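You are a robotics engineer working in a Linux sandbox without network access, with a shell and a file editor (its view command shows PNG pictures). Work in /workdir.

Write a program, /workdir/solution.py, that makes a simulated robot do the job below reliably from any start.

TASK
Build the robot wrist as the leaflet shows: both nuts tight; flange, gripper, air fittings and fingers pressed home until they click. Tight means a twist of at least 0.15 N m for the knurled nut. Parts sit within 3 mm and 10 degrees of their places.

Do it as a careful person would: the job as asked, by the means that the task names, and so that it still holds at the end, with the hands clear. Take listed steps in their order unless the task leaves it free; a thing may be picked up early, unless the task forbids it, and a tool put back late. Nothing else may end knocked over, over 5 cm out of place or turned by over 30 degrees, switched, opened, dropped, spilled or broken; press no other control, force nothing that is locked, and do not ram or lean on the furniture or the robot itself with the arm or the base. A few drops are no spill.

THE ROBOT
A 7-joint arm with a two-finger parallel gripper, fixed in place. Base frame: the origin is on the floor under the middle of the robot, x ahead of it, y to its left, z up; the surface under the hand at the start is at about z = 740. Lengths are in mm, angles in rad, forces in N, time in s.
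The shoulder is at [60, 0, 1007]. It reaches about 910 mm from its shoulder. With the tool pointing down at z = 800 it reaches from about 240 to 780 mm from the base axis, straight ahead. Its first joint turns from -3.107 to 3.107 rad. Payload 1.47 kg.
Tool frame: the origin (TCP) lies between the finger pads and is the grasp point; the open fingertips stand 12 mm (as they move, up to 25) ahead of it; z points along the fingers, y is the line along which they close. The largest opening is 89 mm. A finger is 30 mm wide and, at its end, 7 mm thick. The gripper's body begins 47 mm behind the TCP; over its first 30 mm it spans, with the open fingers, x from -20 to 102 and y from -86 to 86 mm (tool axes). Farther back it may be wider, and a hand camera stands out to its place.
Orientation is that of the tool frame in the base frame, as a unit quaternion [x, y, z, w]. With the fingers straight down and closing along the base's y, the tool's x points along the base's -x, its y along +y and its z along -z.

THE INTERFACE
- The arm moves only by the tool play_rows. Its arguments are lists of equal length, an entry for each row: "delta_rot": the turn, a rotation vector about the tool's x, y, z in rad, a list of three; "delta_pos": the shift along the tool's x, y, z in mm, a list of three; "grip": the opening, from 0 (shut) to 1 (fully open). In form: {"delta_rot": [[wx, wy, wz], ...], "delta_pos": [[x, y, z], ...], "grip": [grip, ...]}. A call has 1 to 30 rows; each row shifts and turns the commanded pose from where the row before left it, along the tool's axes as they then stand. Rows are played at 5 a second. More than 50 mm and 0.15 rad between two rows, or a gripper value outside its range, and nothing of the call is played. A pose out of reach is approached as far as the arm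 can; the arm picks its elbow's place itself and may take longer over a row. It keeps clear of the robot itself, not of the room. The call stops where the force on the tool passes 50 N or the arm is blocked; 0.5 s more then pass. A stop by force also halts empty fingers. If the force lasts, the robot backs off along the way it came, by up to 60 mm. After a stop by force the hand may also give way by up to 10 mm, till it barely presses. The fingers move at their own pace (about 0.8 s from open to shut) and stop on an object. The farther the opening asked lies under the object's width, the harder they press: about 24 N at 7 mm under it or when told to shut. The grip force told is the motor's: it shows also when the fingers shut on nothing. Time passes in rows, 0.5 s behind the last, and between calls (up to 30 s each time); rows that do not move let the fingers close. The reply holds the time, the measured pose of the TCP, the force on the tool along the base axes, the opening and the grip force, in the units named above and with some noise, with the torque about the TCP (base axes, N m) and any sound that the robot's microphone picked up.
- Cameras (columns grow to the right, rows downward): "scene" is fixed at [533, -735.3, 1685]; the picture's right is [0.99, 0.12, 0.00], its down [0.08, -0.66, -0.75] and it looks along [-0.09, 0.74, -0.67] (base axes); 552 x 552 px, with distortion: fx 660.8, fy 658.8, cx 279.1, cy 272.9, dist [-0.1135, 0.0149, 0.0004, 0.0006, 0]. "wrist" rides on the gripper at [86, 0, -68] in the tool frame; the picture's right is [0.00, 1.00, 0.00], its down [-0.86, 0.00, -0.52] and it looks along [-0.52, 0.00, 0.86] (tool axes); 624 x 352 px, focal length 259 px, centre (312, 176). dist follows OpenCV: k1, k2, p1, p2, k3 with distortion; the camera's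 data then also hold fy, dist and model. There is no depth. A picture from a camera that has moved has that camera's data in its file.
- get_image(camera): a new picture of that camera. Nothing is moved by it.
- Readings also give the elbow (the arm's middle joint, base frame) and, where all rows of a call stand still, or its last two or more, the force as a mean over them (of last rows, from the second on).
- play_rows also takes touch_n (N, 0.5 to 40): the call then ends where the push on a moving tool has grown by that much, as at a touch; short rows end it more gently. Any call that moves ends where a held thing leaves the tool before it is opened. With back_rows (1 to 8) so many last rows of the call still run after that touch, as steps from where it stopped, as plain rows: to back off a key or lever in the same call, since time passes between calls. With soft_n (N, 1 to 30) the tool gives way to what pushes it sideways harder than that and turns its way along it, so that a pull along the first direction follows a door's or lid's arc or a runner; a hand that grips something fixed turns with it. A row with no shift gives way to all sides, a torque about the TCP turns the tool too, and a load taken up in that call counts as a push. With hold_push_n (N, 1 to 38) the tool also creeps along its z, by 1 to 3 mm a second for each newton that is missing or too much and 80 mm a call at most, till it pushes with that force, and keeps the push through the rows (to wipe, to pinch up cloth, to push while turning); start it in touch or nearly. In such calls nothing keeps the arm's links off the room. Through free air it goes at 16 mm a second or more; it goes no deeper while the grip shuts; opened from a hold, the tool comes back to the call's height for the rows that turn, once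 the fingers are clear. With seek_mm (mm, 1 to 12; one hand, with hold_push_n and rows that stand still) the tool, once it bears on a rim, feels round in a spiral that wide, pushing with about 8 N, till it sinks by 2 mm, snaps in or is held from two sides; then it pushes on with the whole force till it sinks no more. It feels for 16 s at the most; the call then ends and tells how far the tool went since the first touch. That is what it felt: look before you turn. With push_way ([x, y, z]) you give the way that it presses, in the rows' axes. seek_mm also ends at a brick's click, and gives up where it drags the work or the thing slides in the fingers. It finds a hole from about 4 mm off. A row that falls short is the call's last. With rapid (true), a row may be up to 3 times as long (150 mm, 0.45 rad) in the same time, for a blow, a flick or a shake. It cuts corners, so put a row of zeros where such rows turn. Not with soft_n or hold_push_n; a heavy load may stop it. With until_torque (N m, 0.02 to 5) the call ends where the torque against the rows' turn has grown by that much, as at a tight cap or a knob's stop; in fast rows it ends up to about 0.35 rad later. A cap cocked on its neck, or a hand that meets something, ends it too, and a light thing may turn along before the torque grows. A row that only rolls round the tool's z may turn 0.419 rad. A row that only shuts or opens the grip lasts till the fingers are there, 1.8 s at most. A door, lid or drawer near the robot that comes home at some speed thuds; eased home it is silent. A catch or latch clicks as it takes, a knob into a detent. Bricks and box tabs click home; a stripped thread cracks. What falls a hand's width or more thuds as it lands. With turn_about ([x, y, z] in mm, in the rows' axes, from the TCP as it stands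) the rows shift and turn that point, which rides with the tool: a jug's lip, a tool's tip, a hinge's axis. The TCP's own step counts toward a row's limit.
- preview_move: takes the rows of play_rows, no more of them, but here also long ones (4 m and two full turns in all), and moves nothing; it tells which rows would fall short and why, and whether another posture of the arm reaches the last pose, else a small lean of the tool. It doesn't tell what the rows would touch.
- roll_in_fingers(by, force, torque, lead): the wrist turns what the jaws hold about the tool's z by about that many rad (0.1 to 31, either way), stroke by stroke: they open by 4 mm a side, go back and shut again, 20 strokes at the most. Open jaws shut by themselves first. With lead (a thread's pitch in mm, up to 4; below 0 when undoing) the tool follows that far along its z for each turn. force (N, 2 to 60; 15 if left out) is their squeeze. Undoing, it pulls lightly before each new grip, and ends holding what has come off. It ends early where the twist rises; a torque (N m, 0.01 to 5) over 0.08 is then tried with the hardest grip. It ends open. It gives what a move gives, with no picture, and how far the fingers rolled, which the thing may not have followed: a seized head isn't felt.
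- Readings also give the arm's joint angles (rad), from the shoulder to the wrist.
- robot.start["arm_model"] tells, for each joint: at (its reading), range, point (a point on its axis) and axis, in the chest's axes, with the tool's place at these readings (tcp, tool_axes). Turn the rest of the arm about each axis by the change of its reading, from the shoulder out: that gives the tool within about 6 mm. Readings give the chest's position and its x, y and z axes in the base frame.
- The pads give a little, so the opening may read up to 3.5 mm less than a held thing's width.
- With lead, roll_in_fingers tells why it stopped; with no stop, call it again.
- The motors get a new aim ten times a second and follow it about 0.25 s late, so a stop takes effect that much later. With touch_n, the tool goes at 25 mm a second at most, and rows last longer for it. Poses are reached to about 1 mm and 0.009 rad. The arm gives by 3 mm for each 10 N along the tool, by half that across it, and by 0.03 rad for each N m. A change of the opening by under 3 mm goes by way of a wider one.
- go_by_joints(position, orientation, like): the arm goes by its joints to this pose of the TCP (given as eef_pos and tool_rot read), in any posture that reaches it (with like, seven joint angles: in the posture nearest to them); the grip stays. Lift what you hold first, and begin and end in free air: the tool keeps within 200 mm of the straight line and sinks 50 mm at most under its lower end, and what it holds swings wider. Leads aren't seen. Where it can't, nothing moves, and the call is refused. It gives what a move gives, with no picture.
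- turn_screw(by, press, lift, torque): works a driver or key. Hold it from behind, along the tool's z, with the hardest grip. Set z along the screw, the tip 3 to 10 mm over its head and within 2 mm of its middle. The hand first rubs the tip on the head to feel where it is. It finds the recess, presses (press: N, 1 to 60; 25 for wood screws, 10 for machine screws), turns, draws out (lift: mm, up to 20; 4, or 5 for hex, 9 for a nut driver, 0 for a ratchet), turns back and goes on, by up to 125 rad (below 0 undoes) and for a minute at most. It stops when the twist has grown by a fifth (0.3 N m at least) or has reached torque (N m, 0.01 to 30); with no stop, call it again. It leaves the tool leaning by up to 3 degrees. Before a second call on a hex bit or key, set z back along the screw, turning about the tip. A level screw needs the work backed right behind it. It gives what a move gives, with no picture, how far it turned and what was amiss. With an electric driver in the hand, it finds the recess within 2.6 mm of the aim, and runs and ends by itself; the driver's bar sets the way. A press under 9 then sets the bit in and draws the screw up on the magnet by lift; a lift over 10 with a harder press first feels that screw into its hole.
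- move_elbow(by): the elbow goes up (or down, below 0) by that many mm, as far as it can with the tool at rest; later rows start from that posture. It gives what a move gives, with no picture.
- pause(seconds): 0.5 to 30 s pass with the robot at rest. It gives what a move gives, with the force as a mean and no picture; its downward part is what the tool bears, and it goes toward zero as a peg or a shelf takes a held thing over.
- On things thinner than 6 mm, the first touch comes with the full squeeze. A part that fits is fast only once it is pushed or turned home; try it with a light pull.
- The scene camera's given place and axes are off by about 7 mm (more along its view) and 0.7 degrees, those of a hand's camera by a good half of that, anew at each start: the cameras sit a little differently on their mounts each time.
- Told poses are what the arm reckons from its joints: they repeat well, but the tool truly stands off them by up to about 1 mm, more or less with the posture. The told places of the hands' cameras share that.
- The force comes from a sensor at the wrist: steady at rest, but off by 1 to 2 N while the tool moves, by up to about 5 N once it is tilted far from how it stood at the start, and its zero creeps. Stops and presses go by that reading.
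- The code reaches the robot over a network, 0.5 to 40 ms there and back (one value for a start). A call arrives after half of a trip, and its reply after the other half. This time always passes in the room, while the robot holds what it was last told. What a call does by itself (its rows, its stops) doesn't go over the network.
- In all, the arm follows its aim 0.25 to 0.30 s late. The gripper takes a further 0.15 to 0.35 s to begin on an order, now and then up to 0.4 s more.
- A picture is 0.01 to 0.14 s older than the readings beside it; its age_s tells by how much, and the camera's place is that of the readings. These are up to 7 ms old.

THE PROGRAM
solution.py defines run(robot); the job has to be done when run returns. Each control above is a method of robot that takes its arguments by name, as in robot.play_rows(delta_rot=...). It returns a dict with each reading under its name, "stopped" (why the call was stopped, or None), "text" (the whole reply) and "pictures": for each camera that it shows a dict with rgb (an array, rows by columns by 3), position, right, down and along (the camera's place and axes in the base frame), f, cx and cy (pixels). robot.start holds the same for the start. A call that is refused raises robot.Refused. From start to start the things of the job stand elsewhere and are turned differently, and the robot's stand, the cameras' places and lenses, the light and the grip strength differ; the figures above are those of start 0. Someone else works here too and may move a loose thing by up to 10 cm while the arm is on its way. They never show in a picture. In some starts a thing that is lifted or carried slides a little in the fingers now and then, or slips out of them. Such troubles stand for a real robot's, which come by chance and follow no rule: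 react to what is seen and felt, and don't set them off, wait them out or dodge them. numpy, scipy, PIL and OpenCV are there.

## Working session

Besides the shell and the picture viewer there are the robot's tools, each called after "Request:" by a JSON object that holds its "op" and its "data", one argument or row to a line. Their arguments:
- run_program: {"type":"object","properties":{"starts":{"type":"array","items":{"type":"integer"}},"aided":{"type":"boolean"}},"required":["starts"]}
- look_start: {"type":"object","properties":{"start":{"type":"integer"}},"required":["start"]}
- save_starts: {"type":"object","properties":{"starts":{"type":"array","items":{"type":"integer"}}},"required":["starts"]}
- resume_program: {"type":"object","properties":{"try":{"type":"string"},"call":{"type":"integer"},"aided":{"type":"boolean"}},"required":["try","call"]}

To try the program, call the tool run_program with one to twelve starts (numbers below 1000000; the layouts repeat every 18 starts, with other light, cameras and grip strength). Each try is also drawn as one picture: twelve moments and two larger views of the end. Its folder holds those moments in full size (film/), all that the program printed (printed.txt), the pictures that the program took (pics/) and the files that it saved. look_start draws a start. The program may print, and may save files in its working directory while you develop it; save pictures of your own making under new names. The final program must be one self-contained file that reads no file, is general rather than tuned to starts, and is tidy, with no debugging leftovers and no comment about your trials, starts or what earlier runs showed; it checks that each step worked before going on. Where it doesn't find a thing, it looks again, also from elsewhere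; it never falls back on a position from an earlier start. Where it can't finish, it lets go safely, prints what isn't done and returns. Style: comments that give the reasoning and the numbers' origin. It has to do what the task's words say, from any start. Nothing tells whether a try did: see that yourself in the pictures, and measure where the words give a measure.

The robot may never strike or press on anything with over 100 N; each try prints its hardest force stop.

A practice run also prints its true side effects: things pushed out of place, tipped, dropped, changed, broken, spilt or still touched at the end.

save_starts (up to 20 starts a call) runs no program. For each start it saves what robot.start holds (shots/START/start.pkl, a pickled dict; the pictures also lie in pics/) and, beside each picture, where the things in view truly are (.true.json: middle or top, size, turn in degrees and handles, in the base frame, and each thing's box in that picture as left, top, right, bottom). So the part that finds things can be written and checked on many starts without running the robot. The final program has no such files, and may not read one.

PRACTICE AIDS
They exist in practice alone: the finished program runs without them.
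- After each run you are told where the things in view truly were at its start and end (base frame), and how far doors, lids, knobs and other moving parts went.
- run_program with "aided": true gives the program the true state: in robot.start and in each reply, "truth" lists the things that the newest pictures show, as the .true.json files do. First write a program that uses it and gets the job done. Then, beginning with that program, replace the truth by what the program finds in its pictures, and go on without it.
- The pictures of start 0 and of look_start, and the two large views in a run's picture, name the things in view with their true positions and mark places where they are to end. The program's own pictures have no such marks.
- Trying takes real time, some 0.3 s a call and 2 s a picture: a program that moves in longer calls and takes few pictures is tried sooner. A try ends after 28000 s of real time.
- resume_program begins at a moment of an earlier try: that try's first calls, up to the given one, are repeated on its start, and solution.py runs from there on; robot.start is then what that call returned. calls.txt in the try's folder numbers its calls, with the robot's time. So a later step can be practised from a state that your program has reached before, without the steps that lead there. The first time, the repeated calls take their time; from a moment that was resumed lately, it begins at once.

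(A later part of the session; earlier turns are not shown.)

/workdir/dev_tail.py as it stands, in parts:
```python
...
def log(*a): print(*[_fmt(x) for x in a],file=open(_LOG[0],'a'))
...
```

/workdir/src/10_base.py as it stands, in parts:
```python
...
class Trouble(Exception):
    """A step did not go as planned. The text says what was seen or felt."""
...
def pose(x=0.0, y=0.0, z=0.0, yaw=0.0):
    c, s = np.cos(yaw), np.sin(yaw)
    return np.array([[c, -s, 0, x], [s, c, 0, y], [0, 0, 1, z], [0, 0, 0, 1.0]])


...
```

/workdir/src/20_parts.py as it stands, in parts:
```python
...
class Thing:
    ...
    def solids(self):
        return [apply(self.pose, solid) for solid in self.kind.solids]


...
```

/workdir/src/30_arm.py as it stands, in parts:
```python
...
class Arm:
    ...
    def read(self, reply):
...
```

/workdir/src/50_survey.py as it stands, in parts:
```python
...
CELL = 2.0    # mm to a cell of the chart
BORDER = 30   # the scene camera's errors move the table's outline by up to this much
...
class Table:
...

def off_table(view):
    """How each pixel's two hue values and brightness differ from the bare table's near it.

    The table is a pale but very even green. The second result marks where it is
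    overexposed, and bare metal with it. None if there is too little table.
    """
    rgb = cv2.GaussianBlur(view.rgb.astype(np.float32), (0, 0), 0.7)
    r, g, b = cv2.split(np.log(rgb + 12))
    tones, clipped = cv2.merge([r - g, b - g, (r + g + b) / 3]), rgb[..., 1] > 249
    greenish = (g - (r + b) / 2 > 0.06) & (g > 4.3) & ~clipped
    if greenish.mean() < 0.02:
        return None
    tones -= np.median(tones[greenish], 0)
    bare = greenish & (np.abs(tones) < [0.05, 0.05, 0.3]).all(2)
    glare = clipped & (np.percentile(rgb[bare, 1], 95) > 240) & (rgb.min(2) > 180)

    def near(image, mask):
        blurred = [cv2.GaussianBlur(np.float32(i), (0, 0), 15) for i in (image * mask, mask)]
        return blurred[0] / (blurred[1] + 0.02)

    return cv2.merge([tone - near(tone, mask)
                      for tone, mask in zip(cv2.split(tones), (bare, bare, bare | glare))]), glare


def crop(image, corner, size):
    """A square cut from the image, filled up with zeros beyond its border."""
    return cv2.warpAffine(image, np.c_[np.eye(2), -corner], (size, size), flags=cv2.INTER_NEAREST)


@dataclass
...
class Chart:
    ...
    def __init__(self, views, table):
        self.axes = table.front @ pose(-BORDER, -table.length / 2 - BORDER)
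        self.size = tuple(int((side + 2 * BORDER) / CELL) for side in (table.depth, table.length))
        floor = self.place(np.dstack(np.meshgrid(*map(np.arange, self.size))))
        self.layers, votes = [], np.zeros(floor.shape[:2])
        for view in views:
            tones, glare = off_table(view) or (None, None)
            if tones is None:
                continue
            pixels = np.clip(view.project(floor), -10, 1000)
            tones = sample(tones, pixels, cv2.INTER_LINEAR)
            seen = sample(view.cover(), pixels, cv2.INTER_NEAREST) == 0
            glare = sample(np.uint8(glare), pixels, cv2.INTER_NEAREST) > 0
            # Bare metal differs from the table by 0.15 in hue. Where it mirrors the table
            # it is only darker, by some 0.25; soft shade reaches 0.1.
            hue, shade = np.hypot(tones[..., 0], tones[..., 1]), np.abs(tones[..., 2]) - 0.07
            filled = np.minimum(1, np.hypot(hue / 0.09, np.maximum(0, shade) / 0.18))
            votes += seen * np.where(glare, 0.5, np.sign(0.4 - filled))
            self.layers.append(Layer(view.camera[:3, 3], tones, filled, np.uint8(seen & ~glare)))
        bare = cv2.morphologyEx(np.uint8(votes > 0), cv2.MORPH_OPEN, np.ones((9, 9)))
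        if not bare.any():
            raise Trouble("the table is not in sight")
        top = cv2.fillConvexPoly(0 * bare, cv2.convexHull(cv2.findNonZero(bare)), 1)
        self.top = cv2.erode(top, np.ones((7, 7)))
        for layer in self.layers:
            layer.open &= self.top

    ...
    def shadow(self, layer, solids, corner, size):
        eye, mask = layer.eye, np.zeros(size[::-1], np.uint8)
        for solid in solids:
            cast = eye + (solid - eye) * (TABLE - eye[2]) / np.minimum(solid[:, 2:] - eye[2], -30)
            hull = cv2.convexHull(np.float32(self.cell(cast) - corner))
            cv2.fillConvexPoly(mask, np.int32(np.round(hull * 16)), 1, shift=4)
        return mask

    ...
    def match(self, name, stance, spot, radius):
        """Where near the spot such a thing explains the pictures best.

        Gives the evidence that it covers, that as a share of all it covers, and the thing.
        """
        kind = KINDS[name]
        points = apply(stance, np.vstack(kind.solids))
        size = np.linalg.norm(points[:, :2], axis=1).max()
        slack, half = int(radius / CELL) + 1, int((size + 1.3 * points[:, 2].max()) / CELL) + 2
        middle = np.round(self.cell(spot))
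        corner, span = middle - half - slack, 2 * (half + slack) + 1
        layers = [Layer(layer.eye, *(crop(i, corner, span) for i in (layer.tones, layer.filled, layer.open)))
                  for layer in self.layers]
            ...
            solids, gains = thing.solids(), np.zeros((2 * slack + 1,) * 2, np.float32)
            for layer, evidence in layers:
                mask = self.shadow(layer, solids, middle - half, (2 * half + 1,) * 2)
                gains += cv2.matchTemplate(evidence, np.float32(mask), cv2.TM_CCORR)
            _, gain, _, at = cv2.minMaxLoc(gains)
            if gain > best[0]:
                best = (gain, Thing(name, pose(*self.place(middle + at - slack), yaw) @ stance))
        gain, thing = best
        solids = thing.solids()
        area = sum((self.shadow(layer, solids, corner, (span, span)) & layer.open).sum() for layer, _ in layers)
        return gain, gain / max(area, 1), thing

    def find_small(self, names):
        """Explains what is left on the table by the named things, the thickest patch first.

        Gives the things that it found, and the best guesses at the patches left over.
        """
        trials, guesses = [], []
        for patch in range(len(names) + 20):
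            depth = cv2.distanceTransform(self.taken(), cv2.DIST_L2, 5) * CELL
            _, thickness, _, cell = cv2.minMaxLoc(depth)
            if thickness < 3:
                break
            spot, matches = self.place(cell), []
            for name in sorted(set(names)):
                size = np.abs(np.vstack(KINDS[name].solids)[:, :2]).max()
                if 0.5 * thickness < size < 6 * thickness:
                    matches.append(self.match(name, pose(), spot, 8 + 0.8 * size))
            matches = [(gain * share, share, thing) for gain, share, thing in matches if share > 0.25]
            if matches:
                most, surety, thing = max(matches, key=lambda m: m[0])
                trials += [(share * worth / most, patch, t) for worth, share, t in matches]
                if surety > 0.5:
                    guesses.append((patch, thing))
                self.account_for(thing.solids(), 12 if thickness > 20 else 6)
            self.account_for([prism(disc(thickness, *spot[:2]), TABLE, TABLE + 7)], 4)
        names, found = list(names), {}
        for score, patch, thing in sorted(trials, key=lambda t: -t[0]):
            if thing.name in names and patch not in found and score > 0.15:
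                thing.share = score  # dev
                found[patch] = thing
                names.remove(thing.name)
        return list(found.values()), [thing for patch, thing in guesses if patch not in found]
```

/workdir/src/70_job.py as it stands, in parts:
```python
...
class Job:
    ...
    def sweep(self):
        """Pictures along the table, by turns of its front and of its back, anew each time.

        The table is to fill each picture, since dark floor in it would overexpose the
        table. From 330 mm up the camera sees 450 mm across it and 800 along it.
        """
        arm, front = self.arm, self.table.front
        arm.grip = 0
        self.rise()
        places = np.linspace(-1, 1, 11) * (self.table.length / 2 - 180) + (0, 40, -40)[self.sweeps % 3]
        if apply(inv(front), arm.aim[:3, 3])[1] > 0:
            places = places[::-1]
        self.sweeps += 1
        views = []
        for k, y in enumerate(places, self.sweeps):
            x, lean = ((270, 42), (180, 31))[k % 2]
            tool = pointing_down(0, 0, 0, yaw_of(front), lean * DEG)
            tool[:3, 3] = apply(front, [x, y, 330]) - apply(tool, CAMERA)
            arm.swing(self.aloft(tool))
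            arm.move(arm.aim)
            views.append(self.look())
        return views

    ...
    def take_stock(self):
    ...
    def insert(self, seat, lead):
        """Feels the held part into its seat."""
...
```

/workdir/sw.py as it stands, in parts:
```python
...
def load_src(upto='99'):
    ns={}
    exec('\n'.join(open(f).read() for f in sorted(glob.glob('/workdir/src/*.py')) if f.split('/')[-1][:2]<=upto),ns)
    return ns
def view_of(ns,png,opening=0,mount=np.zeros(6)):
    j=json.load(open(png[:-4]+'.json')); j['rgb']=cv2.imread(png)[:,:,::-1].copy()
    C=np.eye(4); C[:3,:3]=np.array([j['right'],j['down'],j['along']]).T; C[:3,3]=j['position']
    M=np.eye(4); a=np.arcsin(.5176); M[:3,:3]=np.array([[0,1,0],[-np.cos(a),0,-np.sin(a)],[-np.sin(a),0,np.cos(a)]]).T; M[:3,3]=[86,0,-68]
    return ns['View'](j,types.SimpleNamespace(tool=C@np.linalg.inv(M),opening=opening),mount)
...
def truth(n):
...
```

View /workdir/tmp/a.png

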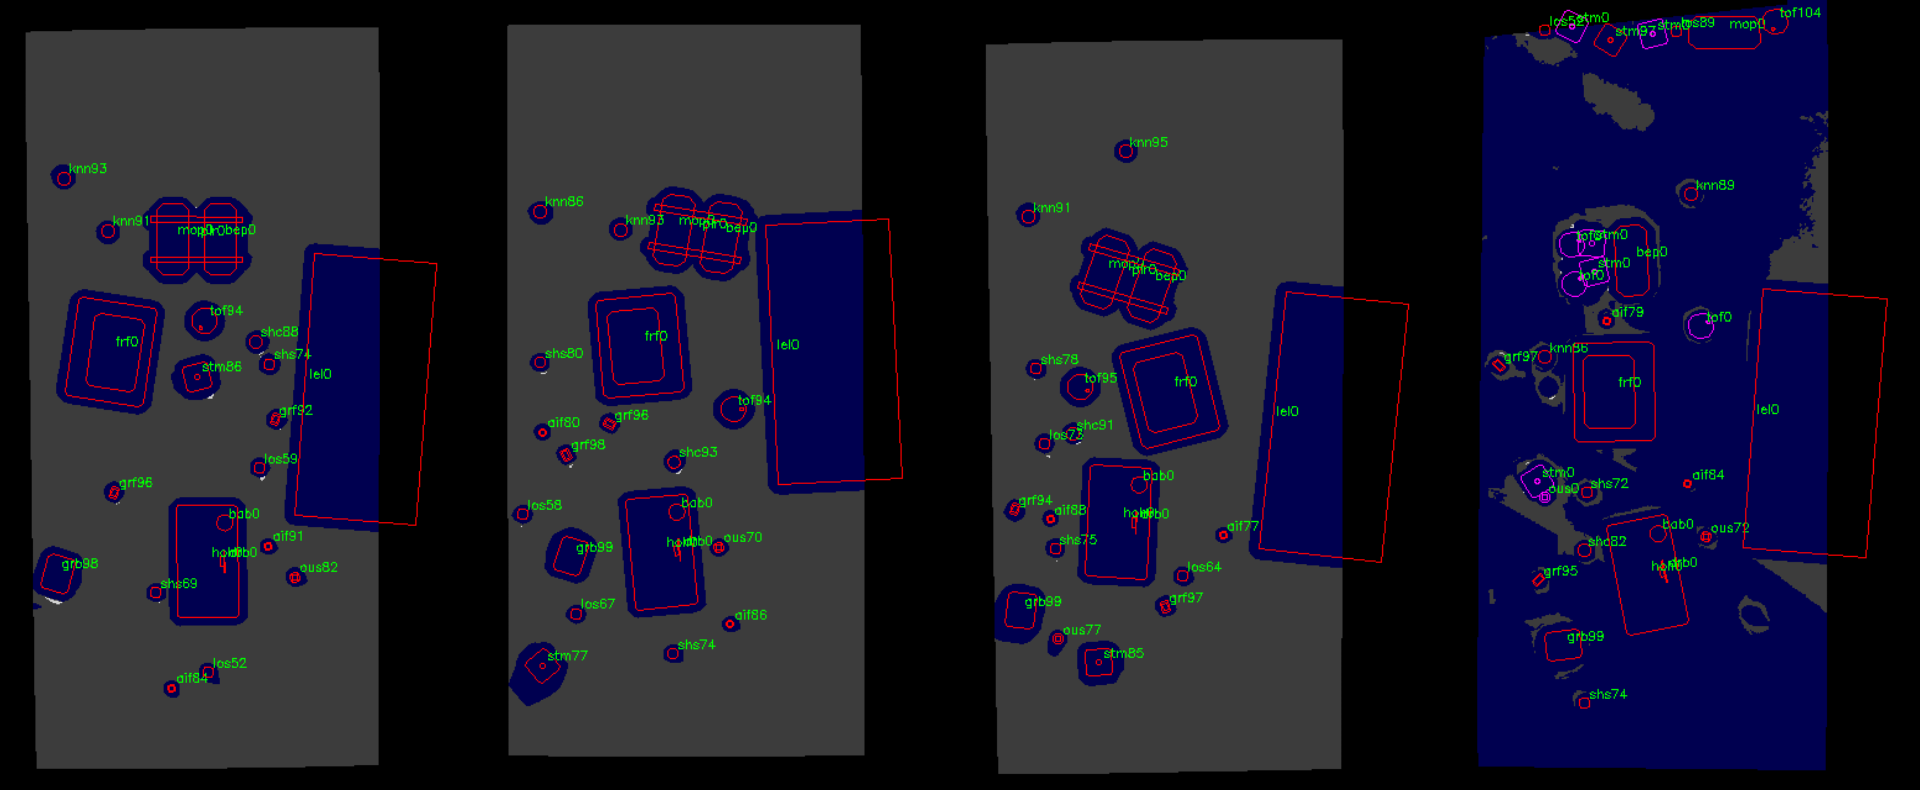

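```bash
cd /workdir && python3 -c "
import cv2,glob,numpy as np
f=sorted(glob.glob('runs/018_start9/pics/*_wrist.png'))[1:]
im=[cv2.imread(x) for x in [f[i] for i in (0,2,4,5,6,7,9,11,13)]]
for i in im: print(i.mean(),np.median(i),(i[...,1]>249).mean())
cv2.imwrite('tmp/b.png',np.vstack([np.hstack(im[i:i+3]) for i in (0,3,6)]))
for x in sorted(glob.glob('runs/018_start0/pics/*_wrist.png'))[1:12:2]: i=cv2.imread(x); print(0,i.mean(),np.median(i),np.median(i[...,1]))
"
```

```text
189.13434222027973 208.0 0.4398992934149184
203.80567999708626 242.0 0.5989128059440559
214.86313252719503 254.0 0.6620592948717948
215.07400780642968 239.0 0.6462567380536131
217.09929675359362 254.0 0.625855914918415
216.87720504322067 248.0 0.6623734338578089
217.05149906517093 244.0 0.6683967074592074
201.9803731424825 240.0 0.573208041958042
199.29568369998057 254.0 0.6242442453379954
0 130.21864073426573 145.0 159.0
0 128.48465119949495 143.0 159.0
0 119.04986614947552 132.0 146.0
0 122.05220625728438 134.0 148.0
0 125.71991853632478 138.0 153.0
0 142.7032251602564 152.0 168.0
```

View /workdir/tmp/b.png

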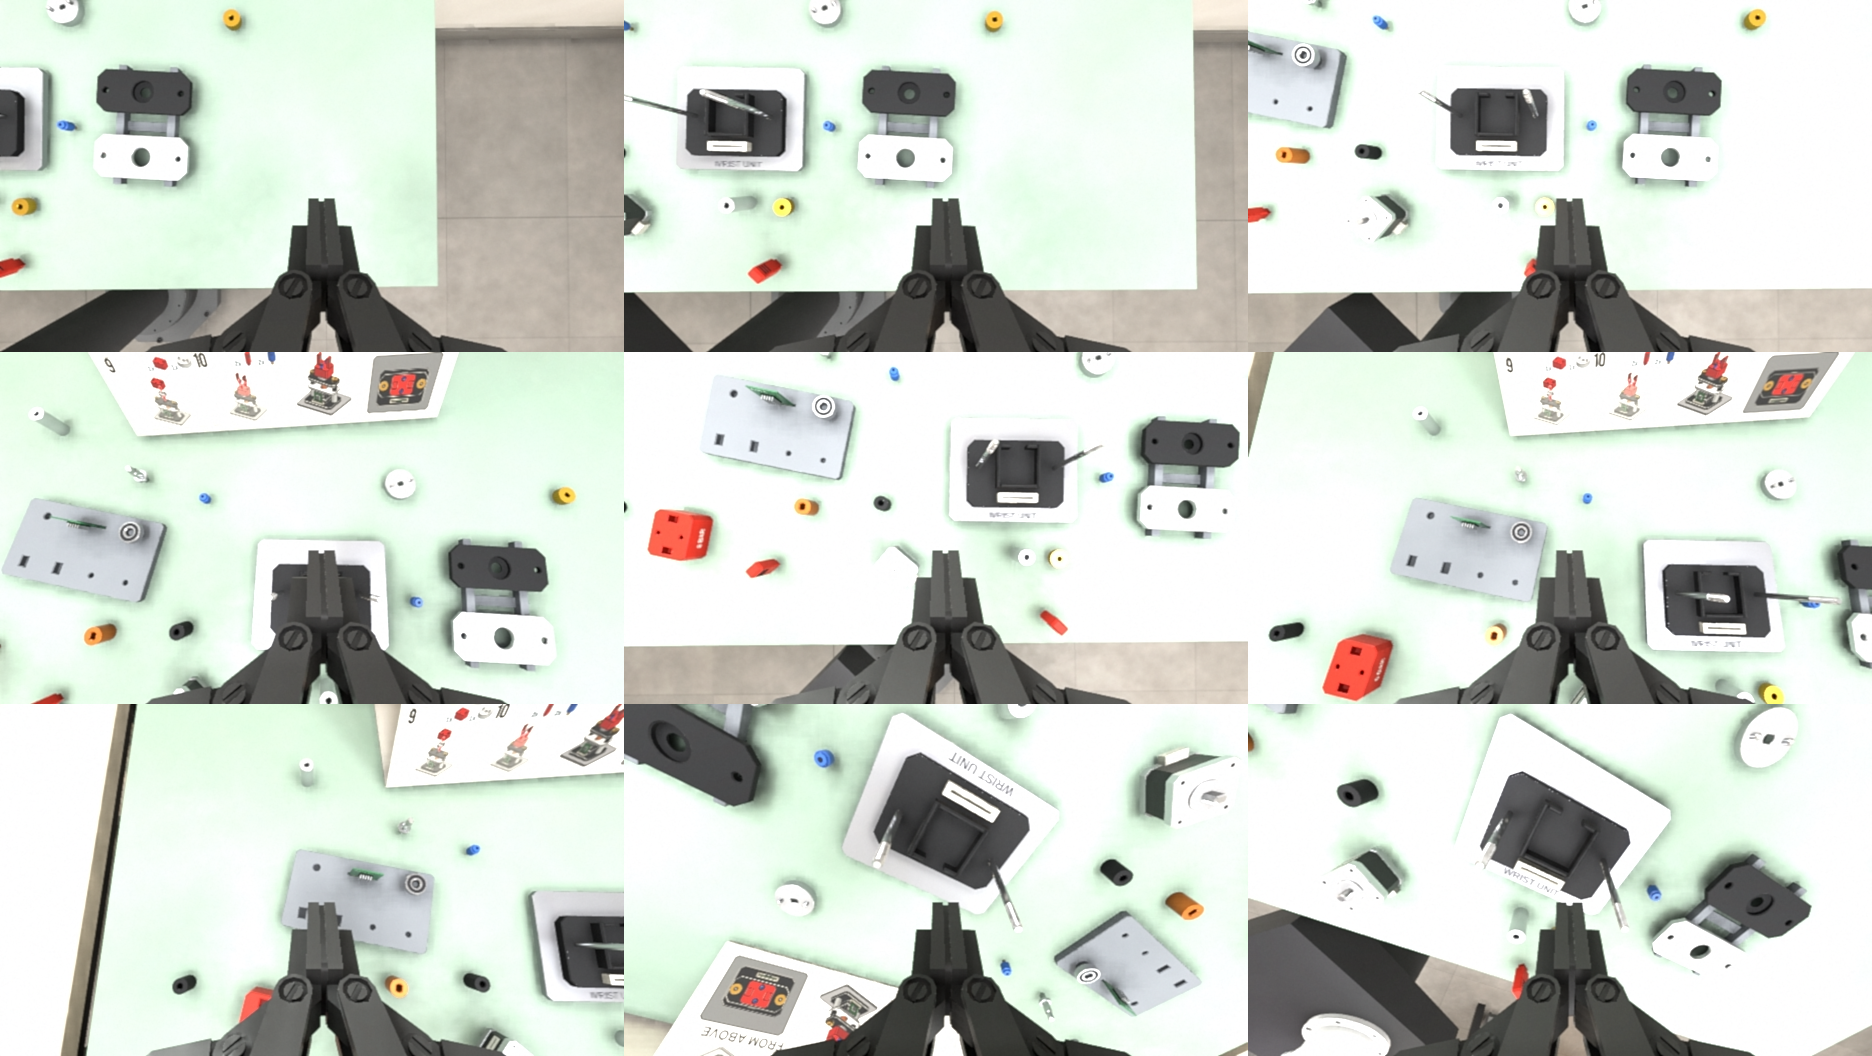

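```bash
cd /workdir && cat > tmp/ex.py <<'EOF'
import cv2,glob,numpy as np
def lvl(f):
    i=cv2.GaussianBlur(np.float32(cv2.imread(f)),(0,0),1); b,g,r=cv2.split(i)
    m=(np.log(g+12)-np.log(r+12)/2-np.log(b+12)/2>.06)&(g>70)
    return (int(np.median(g[m])) if m.mean()>.02 else -1, round(float((g>249).mean()),2), int(i.mean()))
for n in range(18):
    d=f'runs/016_start{n}' if 0<n<9 else f'runs/017_start{n}'
    F=sorted(glob.glob(d+'/pics/*_wrist.png'))[:10]
    L=[lvl(f) for f in F]
    print(n,'start',L[0],'sweep G',[l[0] for l in L[1:]],'mean',[l[2] for l in L[1:]])
print([(n,)+lvl(f'shots/{n}/pics/'+sorted(x.split('/')[-1] for x in glob.glob(f'shots/{n}/pics/*wrist.png'))[0]) for n in list(range(18,36))+[52,70]])
EOF
python3 tmp/ex.py
```

```text
0 start (149, 0.0, 120) sweep G [180, 193, 171, 185, 173, 157, 166, 149, 170] mean [109, 130, 119, 146, 137, 138, 130, 131, 121]
1 start (179, 0.0, 141) sweep G [226, 199, 210, 204, 211, 216, 201, 196, 222] mean [142, 139, 151, 166, 168, 190, 163, 177, 164]
2 start (198, 0.0, 153) sweep G [219, 219, 204, 200, 217, 179, 201, 180, 190] mean [136, 148, 144, 161, 171, 155, 158, 159, 137]
3 start (146, 0.0, 119) sweep G [167, 162, 164, 158, 153, 153, 159, 142, 173] mean [100, 107, 110, 127, 114, 133, 118, 124, 116]
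4 start (151, 0.0, 125) sweep G [206, 191, 206, 188, 202, 185, 197, 205, 189] mean [120, 120, 138, 144, 146, 158, 146, 169, 130]
5 start (196, 0.0, 153) sweep G [225, 217, 207, 191, 213, 195, 215, 213, 226] mean [144, 153, 152, 158, 172, 173, 168, 182, 156]
6 start (175, 0.0, 136) sweep G [219, 206, 216, 207, 233, 207, 243, 220, 225] mean [137, 139, 148, 160, 170, 173, 176, 181, 154]
7 start (159, 0.0, 114) sweep G [231, 208, 201, 194, 200, 199, 191, 185, 207] mean [133, 132, 133, 147, 143, 169, 140, 149, 142]
8 start (159, 0.0, 128) sweep G [167, 168, 166, 173, 175, 169, 165, 166, 175] mean [102, 115, 114, 135, 133, 148, 129, 145, 124]
9 start (243, 0.42, 211) sweep G [201, 254, 239, 233, 251, 252, 243, 235, 242] mean [179, 175, 187, 214, 208, 215, 211, 223, 197]
10 start (180, 0.0, 129) sweep G [194, 187, 169, 174, 160, 186, 186, 181, 224] mean [128, 133, 122, 143, 124, 160, 139, 153, 150]
11 start (195, 0.0, 140) sweep G [187, 173, 192, 182, 172, 161, 187, 185, 185] mean [113, 116, 133, 143, 137, 143, 146, 167, 131]
12 start (145, 0.0, 114) sweep G [154, 169, 170, 169, 183, 180, 172, 171, 174] mean [95, 114, 118, 130, 139, 157, 126, 145, 119]
13 start (168, 0.0, 127) sweep G [217, 191, 179, 168, 162, 174, 165, 171, 175] mean [126, 124, 121, 134, 126, 160, 129, 155, 125]
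14 start (179, 0.0, 150) sweep G [185, 162, 181, 154, 184, 179, 180, 177, 183] mean [138, 136, 149, 139, 153, 165, 137, 134, 116]
15 start (149, 0.0, 125) sweep G [186, 190, 182, 171, 168, 173, 170, 164, 156] mean [115, 129, 131, 140, 135, 153, 135, 149, 114]
16 start (180, 0.0, 131) sweep G [117, 224, 223, 228, 236, 235, 232, 191, 209] mean [112, 135, 142, 170, 166, 192, 158, 148, 131]
17 start (180, 0.0, 137) sweep G [182, 205, 169, 182, 168, 168, 172, 176, 173] mean [110, 137, 120, 145, 135, 147, 137, 153, 123]
[(18, 139, 0.0, 109), (19, 211, 0.03, 158), (20, 205, 0.04, 164), (21, 185, 0.0, 140), (22, 167, 0.0, 133), (23, 164, 0.0, 116), (24, 136, 0.0, 112), (25, 184, 0.0, 126), (26, 158, 0.0, 129), (27, 178, 0.0, 136), (28, 182, 0.0, 148), (29, 163, 0.0, 138), (30, 185, 0.0, 156), (31, 162, 0.0, 113), (32, 143, 0.0, 120), (33, 169, 0.0, 133), (34, 172, 0.0, 136), (35, 187, 0.0, 137), (52, 162, 0.0, 110), (70, 159, 0.0, 116)]
```

```bash
cd /workdir && python3 - <<'EOF'
s=open('src/50_survey.py').read()
a=s.index('def off_table(view):'); b=s.index('def crop(')
s=s[:a]+'''def off_table(view):
    """How each pixel's two hue values and brightness differ from the bare table's near it.

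    The table is a pale but very even green. The second result marks where it is
    overexposed to white, like bare metal. None if there is too little table.
    """
    rgb = cv2.GaussianBlur(view.rgb.astype(np.float32), (0, 0), 0.7)
    r, g, b = cv2.split(np.log(rgb + 12))
    greenness, clipped, white = g - (r + b) / 2, rgb[..., 1] > 249, rgb.min(2) > 240
    greenish = (greenness > 0.06) & (g > 4.3)
    if greenish.mean() < 0.02:
        return None
    # The table's green clips first; what it would have been follows from red and blue.
    usual = np.percentile(greenness[greenish], 50 + 35 * clipped[greenish].mean())
    g = np.where(clipped & ~white & (greenness > 0.03), np.maximum(g, (r + b) / 2 + usual), g)
    tones = cv2.merge([np.float32(tone) for tone in (r - g, b - g, (r + g + b) / 3)])
    tones -= np.median(tones[greenish], 0)
    bare = ~white & (np.abs(tones) < [0.05, 0.05, 0.3]).all(2)

    def near(image, mask, blur=15):
        blurred = [cv2.GaussianBlur(np.float32(i), (0, 0), blur) for i in (image * mask, mask)]
        return blurred[0] / (blurred[1] + 0.02)

    glare = (rgb.min(2) > 232) & ((near(white, white | bare, 40) > 0.5) | (near(rgb.min(2), bare) > 222))
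    return cv2.merge([tone - near(tone, mask)
                      for tone, mask in zip(cv2.split(tones), (bare, bare, bare | glare))]), glare


'''+s[b:]
s=s.replace("votes += seen * np.where(glare, 0.5, np.sign(0.4 - filled))","votes += (seen & ~glare) * np.sign(0.4 - filled)")
s=s.replace('''        if not bare.any():
            raise Trouble("the table is not in sight")
''','''        if not bare.any():
            raise Trouble("the table is not in sight")
        inset = int(2 * BORDER / CELL)
        bare[inset:-inset, inset:-inset] = 1
''')
open('src/50_survey.py','w').write(s)
s=open('src/70_job.py').read()
s=s.replace('''        The table is to fill each picture, since dark floor in it would overexpose the
        table. From 330 mm up the camera sees 450 mm across it and 800 along it.
''','''        From 330 mm up the camera sees 450 mm across the table and 800 along it.
''')
open('src/70_job.py','w').write(s)
EOF
cat > tsurvey.py <<'EOF'
import sys,time,os
from sw import *
ns={}; exec('\n'.join(open(f).read() for f in sorted(glob.glob('/workdir/src/*.py'))+['dev_tail.py']),ns); globals().update(ns)
ns['_LOG'][0]='tmp/ts.log'; open('tmp/ts.log','w')
ims=[]
for d in sys.argv[1:]:
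    n=int(d.split('start')[1].strip('/'))
    st=pickle.load(open(sorted(glob.glob(d+'/state*.pkl'))[-1],'rb'))
    job=Job(types.SimpleNamespace(start=st['reply'])); job.mount=st['job']['mount'][1]; job.table=Table(**st['job']['table'][1]); job.sweeps=1
    job.views=[view_of(ns,f,0,job.mount) for f in sorted(glob.glob(d+'/pics/*_wrist.png'))[1:12]]
    t0=time.time(); job.take_stock(); dt=time.time()-t0
    T=truth(n%18); out=[]
    for f in job.loose:
        e=[np.hypot(*(f.pose[:2,3]-t['centre'][:2])) for t in T if t['name']==f.name]
        if e and min(e)>6.5 and f.name not in('air fitting','gripper finger'): out.append('%s off %.0f'%(f.name,min(e)))
    print(n,'%.0fs'%dt,'miss',job.miss,out,'strays',[s.name for s in job.strays],'least %.2f'%min(getattr(t,'share',1) for t in job.loose))
    ims.append(cv2.resize(job.chart_im,(380,630)))
ims+=[ims[0]*0]*(-len(ims)%5 if len(ims)>5 else 0); cv2.imwrite('tmp/a.png',np.vstack([np.hstack(ims[i:i+5]) for i in range(0,min(len(ims),10),5)]))
EOF
python3 tsurvey.py runs/018_start9 runs/018_start16; grep -E "large|leaflet" tmp/ts.log
```

```text
9 32s miss [] ['stepper motor off 607', 'tool flange off 464', 'output shaft off 364', 'long spacer off 256', 'long spacer off 119'] strays ['stepper motor', 'stepper motor', 'stepper motor', 'tool flange', 'tool flange', 'tool flange', 'output shaft', 'tool flange', 'tool flange', 'tool flange', 'stepper motor', 'output shaft', 'stepper motor', 'output shaft', 'stepper motor'] least 0.65
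16 14s miss [] [] strays [] least 0.64
   leaflet <619.16 412.94 740.00 | 0.0 0.0 49.0> 0.70
   large frame <491.51 223.20 740.00 | 0.0 0.0 134.5> 0.98
   large holder <321.31 473.71 740.00 | 0.0 0.0 122.5> 0.95
   large bearing plate <661.42 92.92 740.00 | 0.0 0.0 131.5> 0.93
   large motor plate <604.36 39.71 740.00 | 0.0 0.0 131.5> 0.95
   leaflet <737.11 533.10 740.00 | 0.0 0.0 52.0> 0.86
   large frame <653.47 380.32 740.00 | 0.0 0.0 121.0> 0.98
   large holder <445.46 467.25 740.00 | 0.0 0.0 139.0> 0.96
   large bearing plate <757.72 240.67 740.00 | 0.0 0.0 154.0> 0.94
   large motor plate <720.73 170.73 740.00 | 0.0 0.0 154.0> 0.96
```

View /workdir/tmp/a.png

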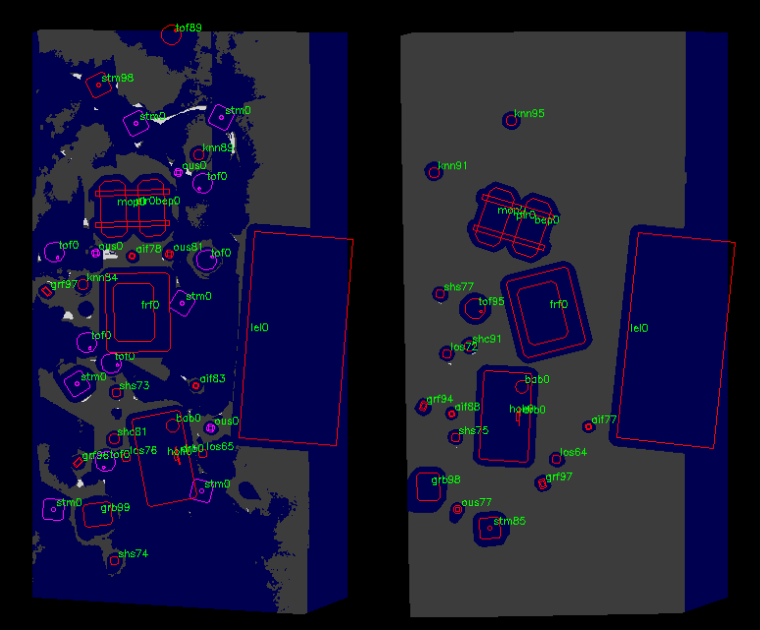

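```bash
cd /workdir && cat > tmp/fm.py <<'EOF'
import sys; sys.path.insert(0,'.')
from sw import *
ns=load_src('50'); globals().update(ns)
F=sorted(glob.glob(sys.argv[1]+'/pics/*_wrist.png'))[1:12]
ims=[]
for i in (0,2,4,5,6,7):
    v=view_of(ns,F[i]); t,gl=off_table(v)
    hue, shade = np.hypot(t[..., 0], t[..., 1]), np.abs(t[..., 2]) - 0.07
    f=np.minimum(1, np.hypot(hue / 0.09, np.maximum(0, shade) / 0.18))
    im=np.dstack([f*255]*3).astype(np.uint8); im[gl]=(120,0,0); ims.append(im)
    if i==2:
        rgb=cv2.GaussianBlur(np.float32(v.rgb),(0,0),1).reshape(-1,3)
        for lo in range(170,256,10):
            m=(rgb[:,0]>lo)&(rgb[:,0]<lo+10)&(rgb[:,1]>rgb[:,0]+3)
            if m.sum()>50: print(lo,m.sum(),np.median(rgb[m],0).round())
cv2.imwrite('tmp/a.png',np.vstack([np.hstack(ims[i:i+3]) for i in (0,3)]))
EOF
python3 tmp/fm.py runs/018_start9
```

```text
170 972 [175. 194. 178.]
180 1312 [185. 206. 188.]
190 1546 [196. 218. 198.]
200 2384 [205. 229. 208.]
210 3404 [215. 240. 218.]
220 6104 [226. 251. 228.]
230 28605 [236. 255. 238.]
240 69650 [245. 255. 248.]
250 7708 [251. 255. 254.]
```

View /workdir/tmp/a.png

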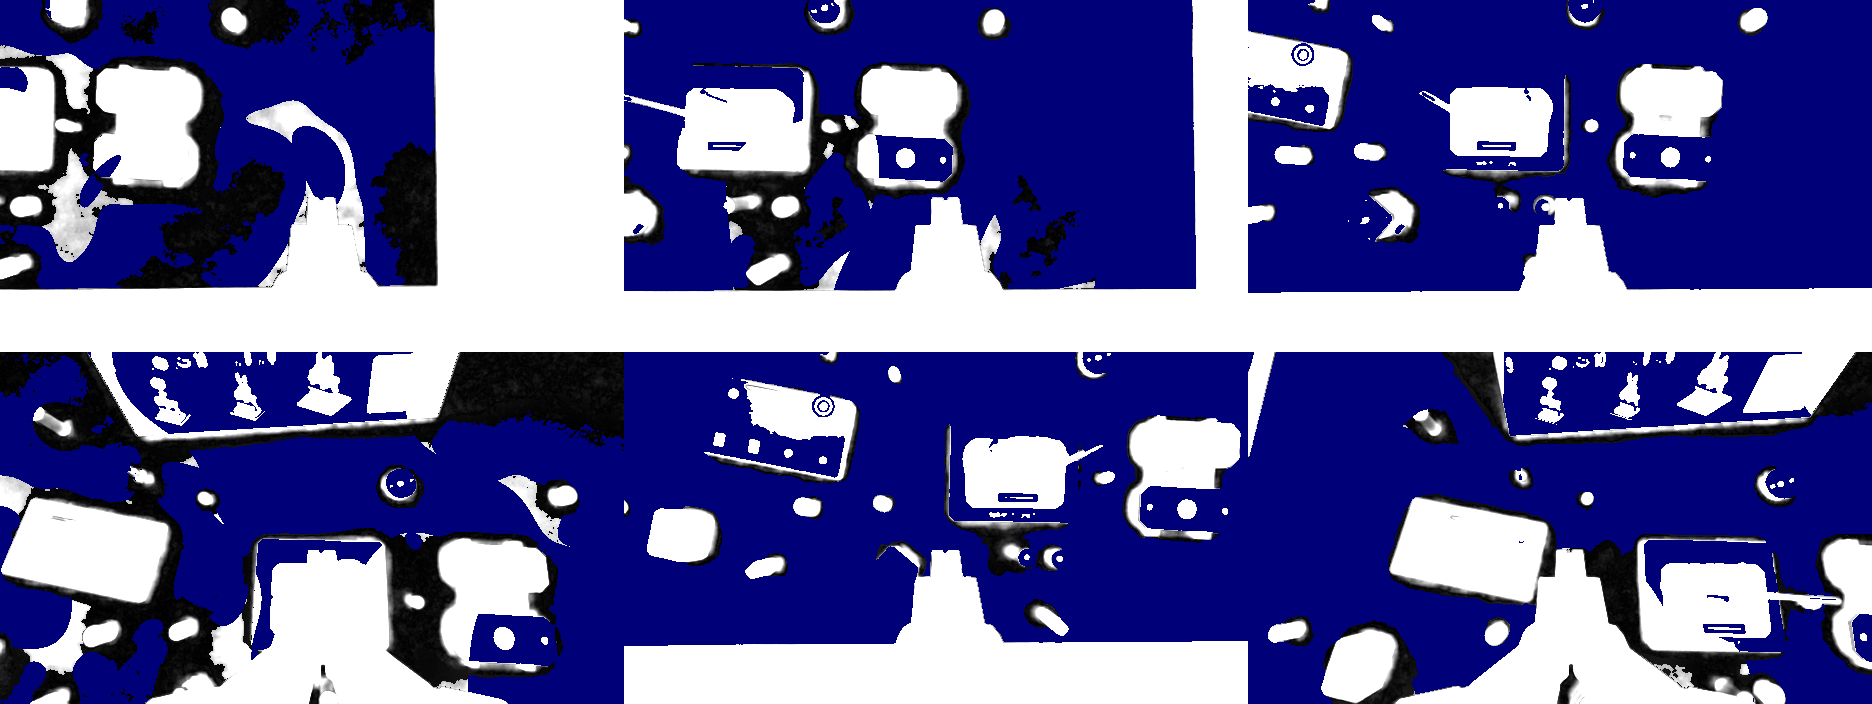

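```bash
cd /workdir && python3 - <<'EOF'
s=open('src/50_survey.py').read()
a=s.index('    greenness, clipped, white ='); b=s.index('def crop(')
s=s[:a]+'''    greenness, clipped, least = g - (r + b) / 2, rgb[..., 1] > 251, rgb.min(2)
    greenish = (greenness > 0.06) & (g > 4.3) & ~clipped
    if greenish.mean() < 0.003:
        return None
    # The table's green clips first; what it would have been follows from red and blue.
    pale = clipped & (rgb[..., 1] > least + 3)
    g = np.where(pale, np.maximum(g, (r + b) / 2 + np.median(greenness[greenish])), g)
    tones = cv2.merge([np.float32(tone) for tone in (r - g, b - g, (r + g + b) / 3)])
    tones -= np.median(tones[greenish], 0)
    bare = (np.abs(tones) < [0.05, 0.05, 0.35]).all(2)

    def near(image, mask, blur=15):
        blurred = [cv2.GaussianBlur(np.float32(i), (0, 0), blur) for i in (image * mask, mask)]
        return (blurred[0] + 0.02 * np.median(image[mask])) / (blurred[1] + 0.02)

    glare = (least > 243) & (near(least, bare | (least > 243), 35) > 241)
    return cv2.merge([tone - near(tone, mask)
                      for tone, mask in zip(cv2.split(tones), (bare, bare, bare | glare))]), glare


'''+s[b:]
open('src/50_survey.py','w').write(s)
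EOF
python3 tmp/fm.py runs/018_start9 >/dev/null; cp tmp/a.png tmp/b.png; python3 tsurvey.py runs/018_start9; python3 -c "
import cv2,numpy as np
a=cv2.imread('tmp/a.png');b=cv2.resize(cv2.imread('tmp/b.png'),(1500,630));cv2.imwrite('tmp/a.png',np.hstack([a,b]))"
```

```text
9 22s miss [] ['long spacer off 251', 'stepper motor off 817', 'output shaft off 196', 'long spacer off 639'] strays ['stepper motor', 'stepper motor', 'stepper motor', 'output shaft', 'stepper motor', 'stepper motor'] least 0.57
```

View /workdir/tmp/a.png

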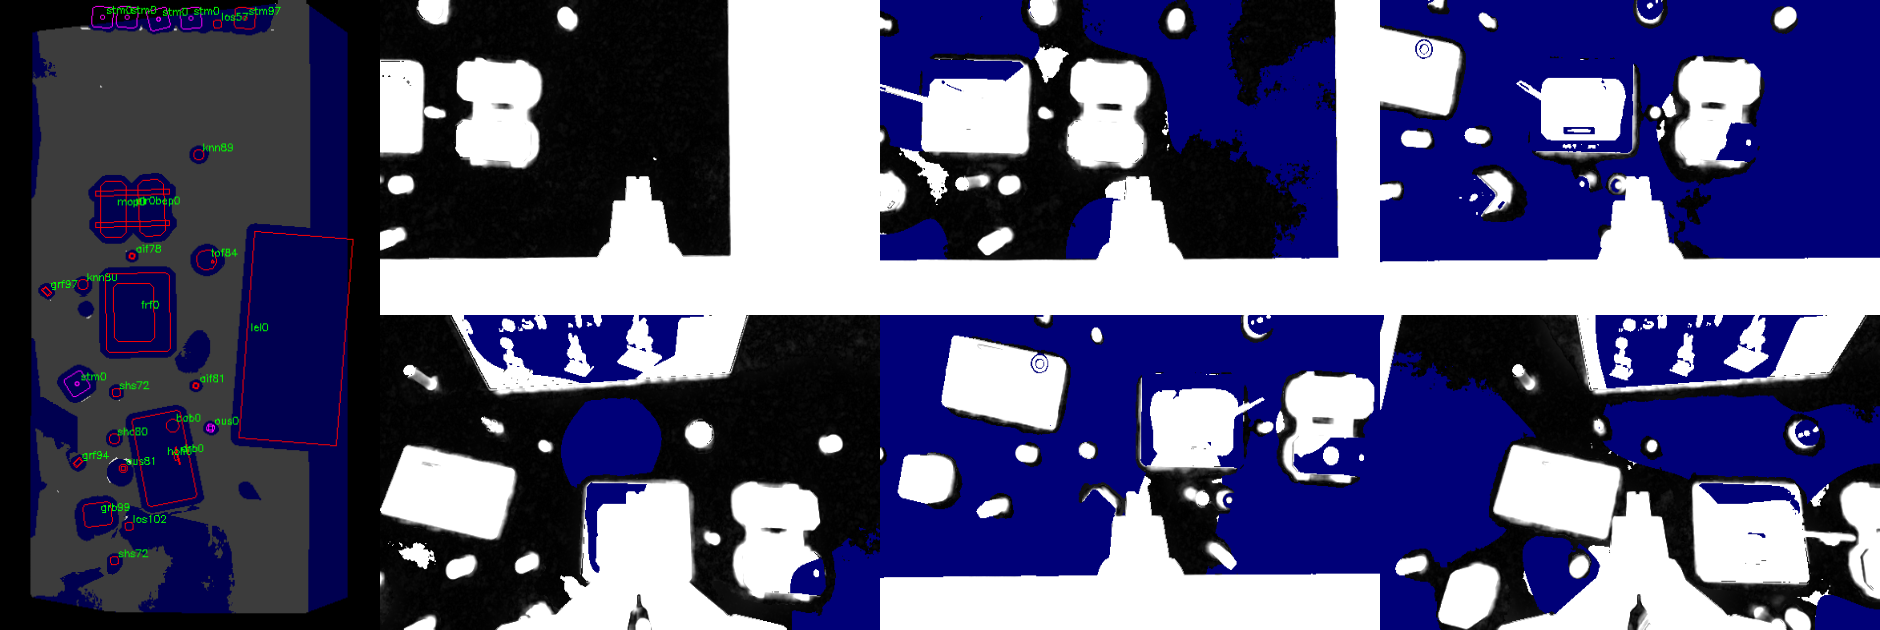

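```bash
cd /workdir && python3 - <<'EOF'
s=open('src/50_survey.py').read()
s=s.replace('''            votes += (seen & ~glare) * np.sign(0.4 - filled)
''','''            votes += seen * np.where(glare, inner, np.sign(0.4 - filled))
''')
s=s.replace('''        inset = int(2 * BORDER / CELL)
        bare[inset:-inset, inset:-inset] = 1
''','')
s=s.replace('''        self.layers, votes = [], np.zeros(floor.shape[:2])
''','''        self.layers, votes = [], np.zeros(floor.shape[:2])
        inner = votes.copy()  # where glare can only be the table's
        inset = int(2.5 * BORDER / CELL)
        inner[inset:-inset, inset:-inset] = 1
''')
s=s.replace('''            matches = [(gain * share''','''            log("      patch", spot[:2].round(), thickness, [(t.name, round(g), round(float(s), 2)) for g, s, t in matches if s > 0])
            matches = [(gain * share''')
open('src/50_survey.py','w').write(s)
EOF
python3 tsurvey.py runs/018_start9; grep patch tmp/ts.log | cut -c1-220
```

```text
9 17s miss [] ['long spacer off 251', 'stepper motor off 817', 'output shaft off 196', 'long spacer off 639'] strays ['stepper motor', 'stepper motor', 'stepper motor', 'output shaft', 'stepper motor', 'stepper motor'] least 0.57
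      patch [144. 463.] 35.18 [('gripper body', 3938, 0.99), ('stepper motor', 274, 0.08), ('tool flange', 164, 0.1)]
      patch [302. 245.] 25.97 [('stepper motor', 1912, 0.72), ('tool flange', 1285, 0.76)]
      patch [1073.  -38.] 22.39 [('gripper body', 568, 0.6), ('stepper motor', 920, 0.97), ('tool flange', 643, 0.95)]
      patch [664. 247.] 20.38 [('stepper motor', 435, 0.1), ('tool flange', 1958, 0.84)]
      patch [1000. -104.] 18.00 [('gripper body', 1104, 0.78), ('shaft coupling', 0, 0.0), ('stepper motor', 1204, 0.91), ('tool flange', 935, 0.92)]
      patch [806.  83.] 14.00 [('knurled nut', 866, 0.89), ('output shaft', 42, 0.06)]
      patch [451. 108.] 14.00 [('knurled nut', 699, 0.8)]
      patch [240. 439.] 12.79 [('long spacer', 233, 0.54), ('output shaft', 200, 0.85), ('stepper motor', 74, 0.04), ('tool flange', 392, 0.46)]
      patch [ 945. -153.] 12.79 [('gripper body', 643, 0.68), ('gripper finger', 274, 0.68), ('knurled nut', 0, 0.0), ('long spacer', 375, 0.91), ('output shaft', 296, 0.95), ('shaft coupling', 0, 0.0), ('short spacer', 
      patch [279. 374.] 12.00 [('knurled nut', 199, 0.25), ('long spacer', 110, 0.12), ('output shaft', 82, 0.14), ('shaft coupling', 771, 0.8), ('short spacer', 4, 0.01)]
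      patch [190. 359.] 11.20 [('gripper body', 83, 0.07), ('gripper finger', 593, 0.94), ('long spacer', 154, 0.22), ('output shaft', 84, 0.21)]
      patch [391.  63.] 10.79 [('gripper body', 58, 0.04), ('gripper finger', 787, 0.97), ('long spacer', 165, 0.18), ('output shaft', 82, 0.17)]
      patch [106. 554.] 10.39 [('long spacer', 277, 0.43), ('output shaft', 205, 0.5), ('short spacer', 390, 0.72)]
      patch [1029.  -87.] 10.00 [('air fitting', 0, 0.0), ('gripper body', 173, 0.75), ('gripper finger', 129, 0.7), ('knurled nut', 0, 0.0), ('long spacer', 151, 0.83), ('output shaft', 117, 0.85), ('shaft coupling', 0,
      patch [348. 309.] 10.00 [('long spacer', 426, 0.33), ('output shaft', 351, 0.46), ('short spacer', 740, 0.72)]
      patch [398. 633.] 8.79 [('long spacer', 341, 0.4), ('output shaft', 197, 0.41)]
      patch [433. 500.] 8.39 [('long spacer', 178, 0.17), ('output shaft', 367, 0.63)]
      patch [ 895. -199.] 8.00 [('gripper body', 347, 0.59), ('gripper finger', 137, 0.62), ('knurled nut', 0, 0.0), ('long spacer', 222, 0.9), ('output shaft', 193, 0.85), ('shaft coupling', 0, 0.0), ('short spacer', 0,
      patch [564. 135.] 8.00 [('air fitting', 355, 0.78), ('long spacer', 64, 0.06), ('output shaft', 177, 0.28)]
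      patch [424. 143.] 8.00 [('long spacer', 351, 0.38), ('output shaft', 226, 0.42)]
      patch [472. 414.] 8.00 [('air fitting', 515, 0.81), ('output shaft', 141, 0.15)]
      patch [ 856. -231.] 6.00 [('gripper body', 152, 0.69), ('gripper finger', 64, 0.56), ('knurled nut', 0, 0.0), ('long spacer', 113, 0.77), ('output shaft', 94, 0.87), ('shaft coupling', 0, 0.0), ('short spacer', 0, 
      patch [1081.   -9.] 4.00 [('knurled nut', 0, 0.0), ('long spacer', 0, 0.06), ('output shaft', 2, 0.13), ('shaft coupling', 0, 0.0), ('short spacer', 0, 0.0), ('tool flange', 10, 0.43)]
      patch [161. 523.] 4.00 [('air fitting', 0, 0.0), ('gripper finger', 0, 0.0), ('long spacer', 33, 1.02), ('output shaft', 28, 0.87), ('shaft coupling', 0, 0.0), ('short spacer', 0, 0.0), ('tool flange', 28, 0.73)]
```

```bash
cd /workdir && python3 - <<'EOF'
s=open('src/50_survey.py').read()
s=s.replace("pale = clipped & (rgb[..., 1] > least + 3)","pale = clipped & (rgb[..., 1] > np.maximum(rgb[..., 0], rgb[..., 2]) + 2)")
a=s.index("        solids = thing.solids()\n        area ="); b=s.index("    def find_small(")
s=s[:a]+'''        area, whole, ring, clear = 0, [1], 1, 0
        for layer, _ in layers:
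            mask = self.shadow(layer, thing.solids(), corner, (span, span))
            seen = (mask & layer.open).sum()
            if seen:
                around = cv2.dilate(mask, np.ones((11, 11))) > cv2.dilate(mask, np.ones((5, 5)))
                area, ring = area + seen, ring + around.sum()
                clear += ((1 - layer.filled) * layer.open)[around].sum()
                whole.append(mask.sum())
        return gain, gain / max(area, 2.5 * np.median(whole)) * (0.4 + 0.6 * clear / ring), thing

'''+s[b:]
s=s.replace('''        Gives the evidence that it covers, that as a share of all it covers, and the thing.
''','''        Gives the evidence that it covers, how sure that is (0 to 1), and the thing. It is
        sure where three pictures or more show its shape filled and bare table round it.
''')
s=s.replace("if share > 0.25]","if share > 0.18]").replace("score > 0.15","score > 0.1").replace("surety > 0.5","surety > 0.4")
open('src/50_survey.py','w').write(s)
EOF
python3 tsurvey.py runs/018_start*; grep patch tmp/ts.log | tail -20| cut -c1-180
```

```text
0 15s miss [] [] strays [] least 0.40
14 17s miss [] [] strays [] least 0.39
16 19s miss [] [] strays [] least 0.53
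9 21s miss [] [] strays ['tool flange'] least 0.28
      patch [667. 247.] 19.99 [('stepper motor', 424, 0.07), ('tool flange', 1943, 0.61)]
      patch [806.  83.] 14.00 [('knurled nut', 866, 0.78), ('output shaft', 43, 0.04)]
      patch [452. 106.] 14.00 [('knurled nut', 710, 0.63)]
      patch [279. 374.] 12.00 [('gripper finger', 8, 0.01), ('knurled nut', 199, 0.15), ('long spacer', 126, 0.08), ('output shaft', 83, 0.09), ('shaft coupling', 767, 0.49), ('sho
      patch [190. 359.] 11.20 [('gripper body', 83, 0.02), ('gripper finger', 592, 0.56), ('long spacer', 157, 0.13), ('output shaft', 85, 0.12)]
      patch [391.  63.] 10.79 [('air fitting', 0, 0.0), ('gripper body', 61, 0.01), ('gripper finger', 787, 0.71), ('long spacer', 165, 0.14), ('output shaft', 82, 0.12)]
      patch [348. 309.] 10.00 [('long spacer', 501, 0.27), ('output shaft', 385, 0.35), ('short spacer', 739, 0.5)]
      patch [106. 551.] 10.00 [('long spacer', 275, 0.26), ('output shaft', 206, 0.32), ('short spacer', 389, 0.5)]
      patch [398. 633.] 8.79 [('long spacer', 332, 0.37), ('output shaft', 197, 0.38)]
      patch [ 758. -151.] 8.39 [('long spacer', 9, 0.02), ('output shaft', 43, 0.17)]
      patch [433. 500.] 8.39 [('long spacer', 180, 0.12), ('output shaft', 370, 0.44)]
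      patch [564. 135.] 8.00 [('air fitting', 356, 0.55), ('long spacer', 77, 0.05), ('output shaft', 187, 0.2)]
      patch [424. 143.] 8.00 [('long spacer', 349, 0.28), ('output shaft', 225, 0.29)]
      patch [472. 414.] 8.00 [('air fitting', 518, 0.57), ('output shaft', 170, 0.12)]
      patch [ 768. -136.] 6.00 [('knurled nut', 0, 0.0), ('output shaft', 17, 0.06)]
      patch [367. 173.] 4.00 []
      patch [212. 405.] 4.00 [('tool flange', 21, 0.01)]
      patch [118. 372.] 4.00 []
      patch [218. 493.] 4.00 [('gripper finger', 0, 0.0), ('long spacer', 20, 0.02), ('output shaft', 32, 0.07)]
      patch [161. 523.] 4.00 [('air fitting', 0, 0.0), ('gripper finger', 0, 0.0), ('knurled nut', 0, 0.0), ('long spacer', 51, 0.07), ('output shaft', 40, 0.24), ('shaft coupling'
```

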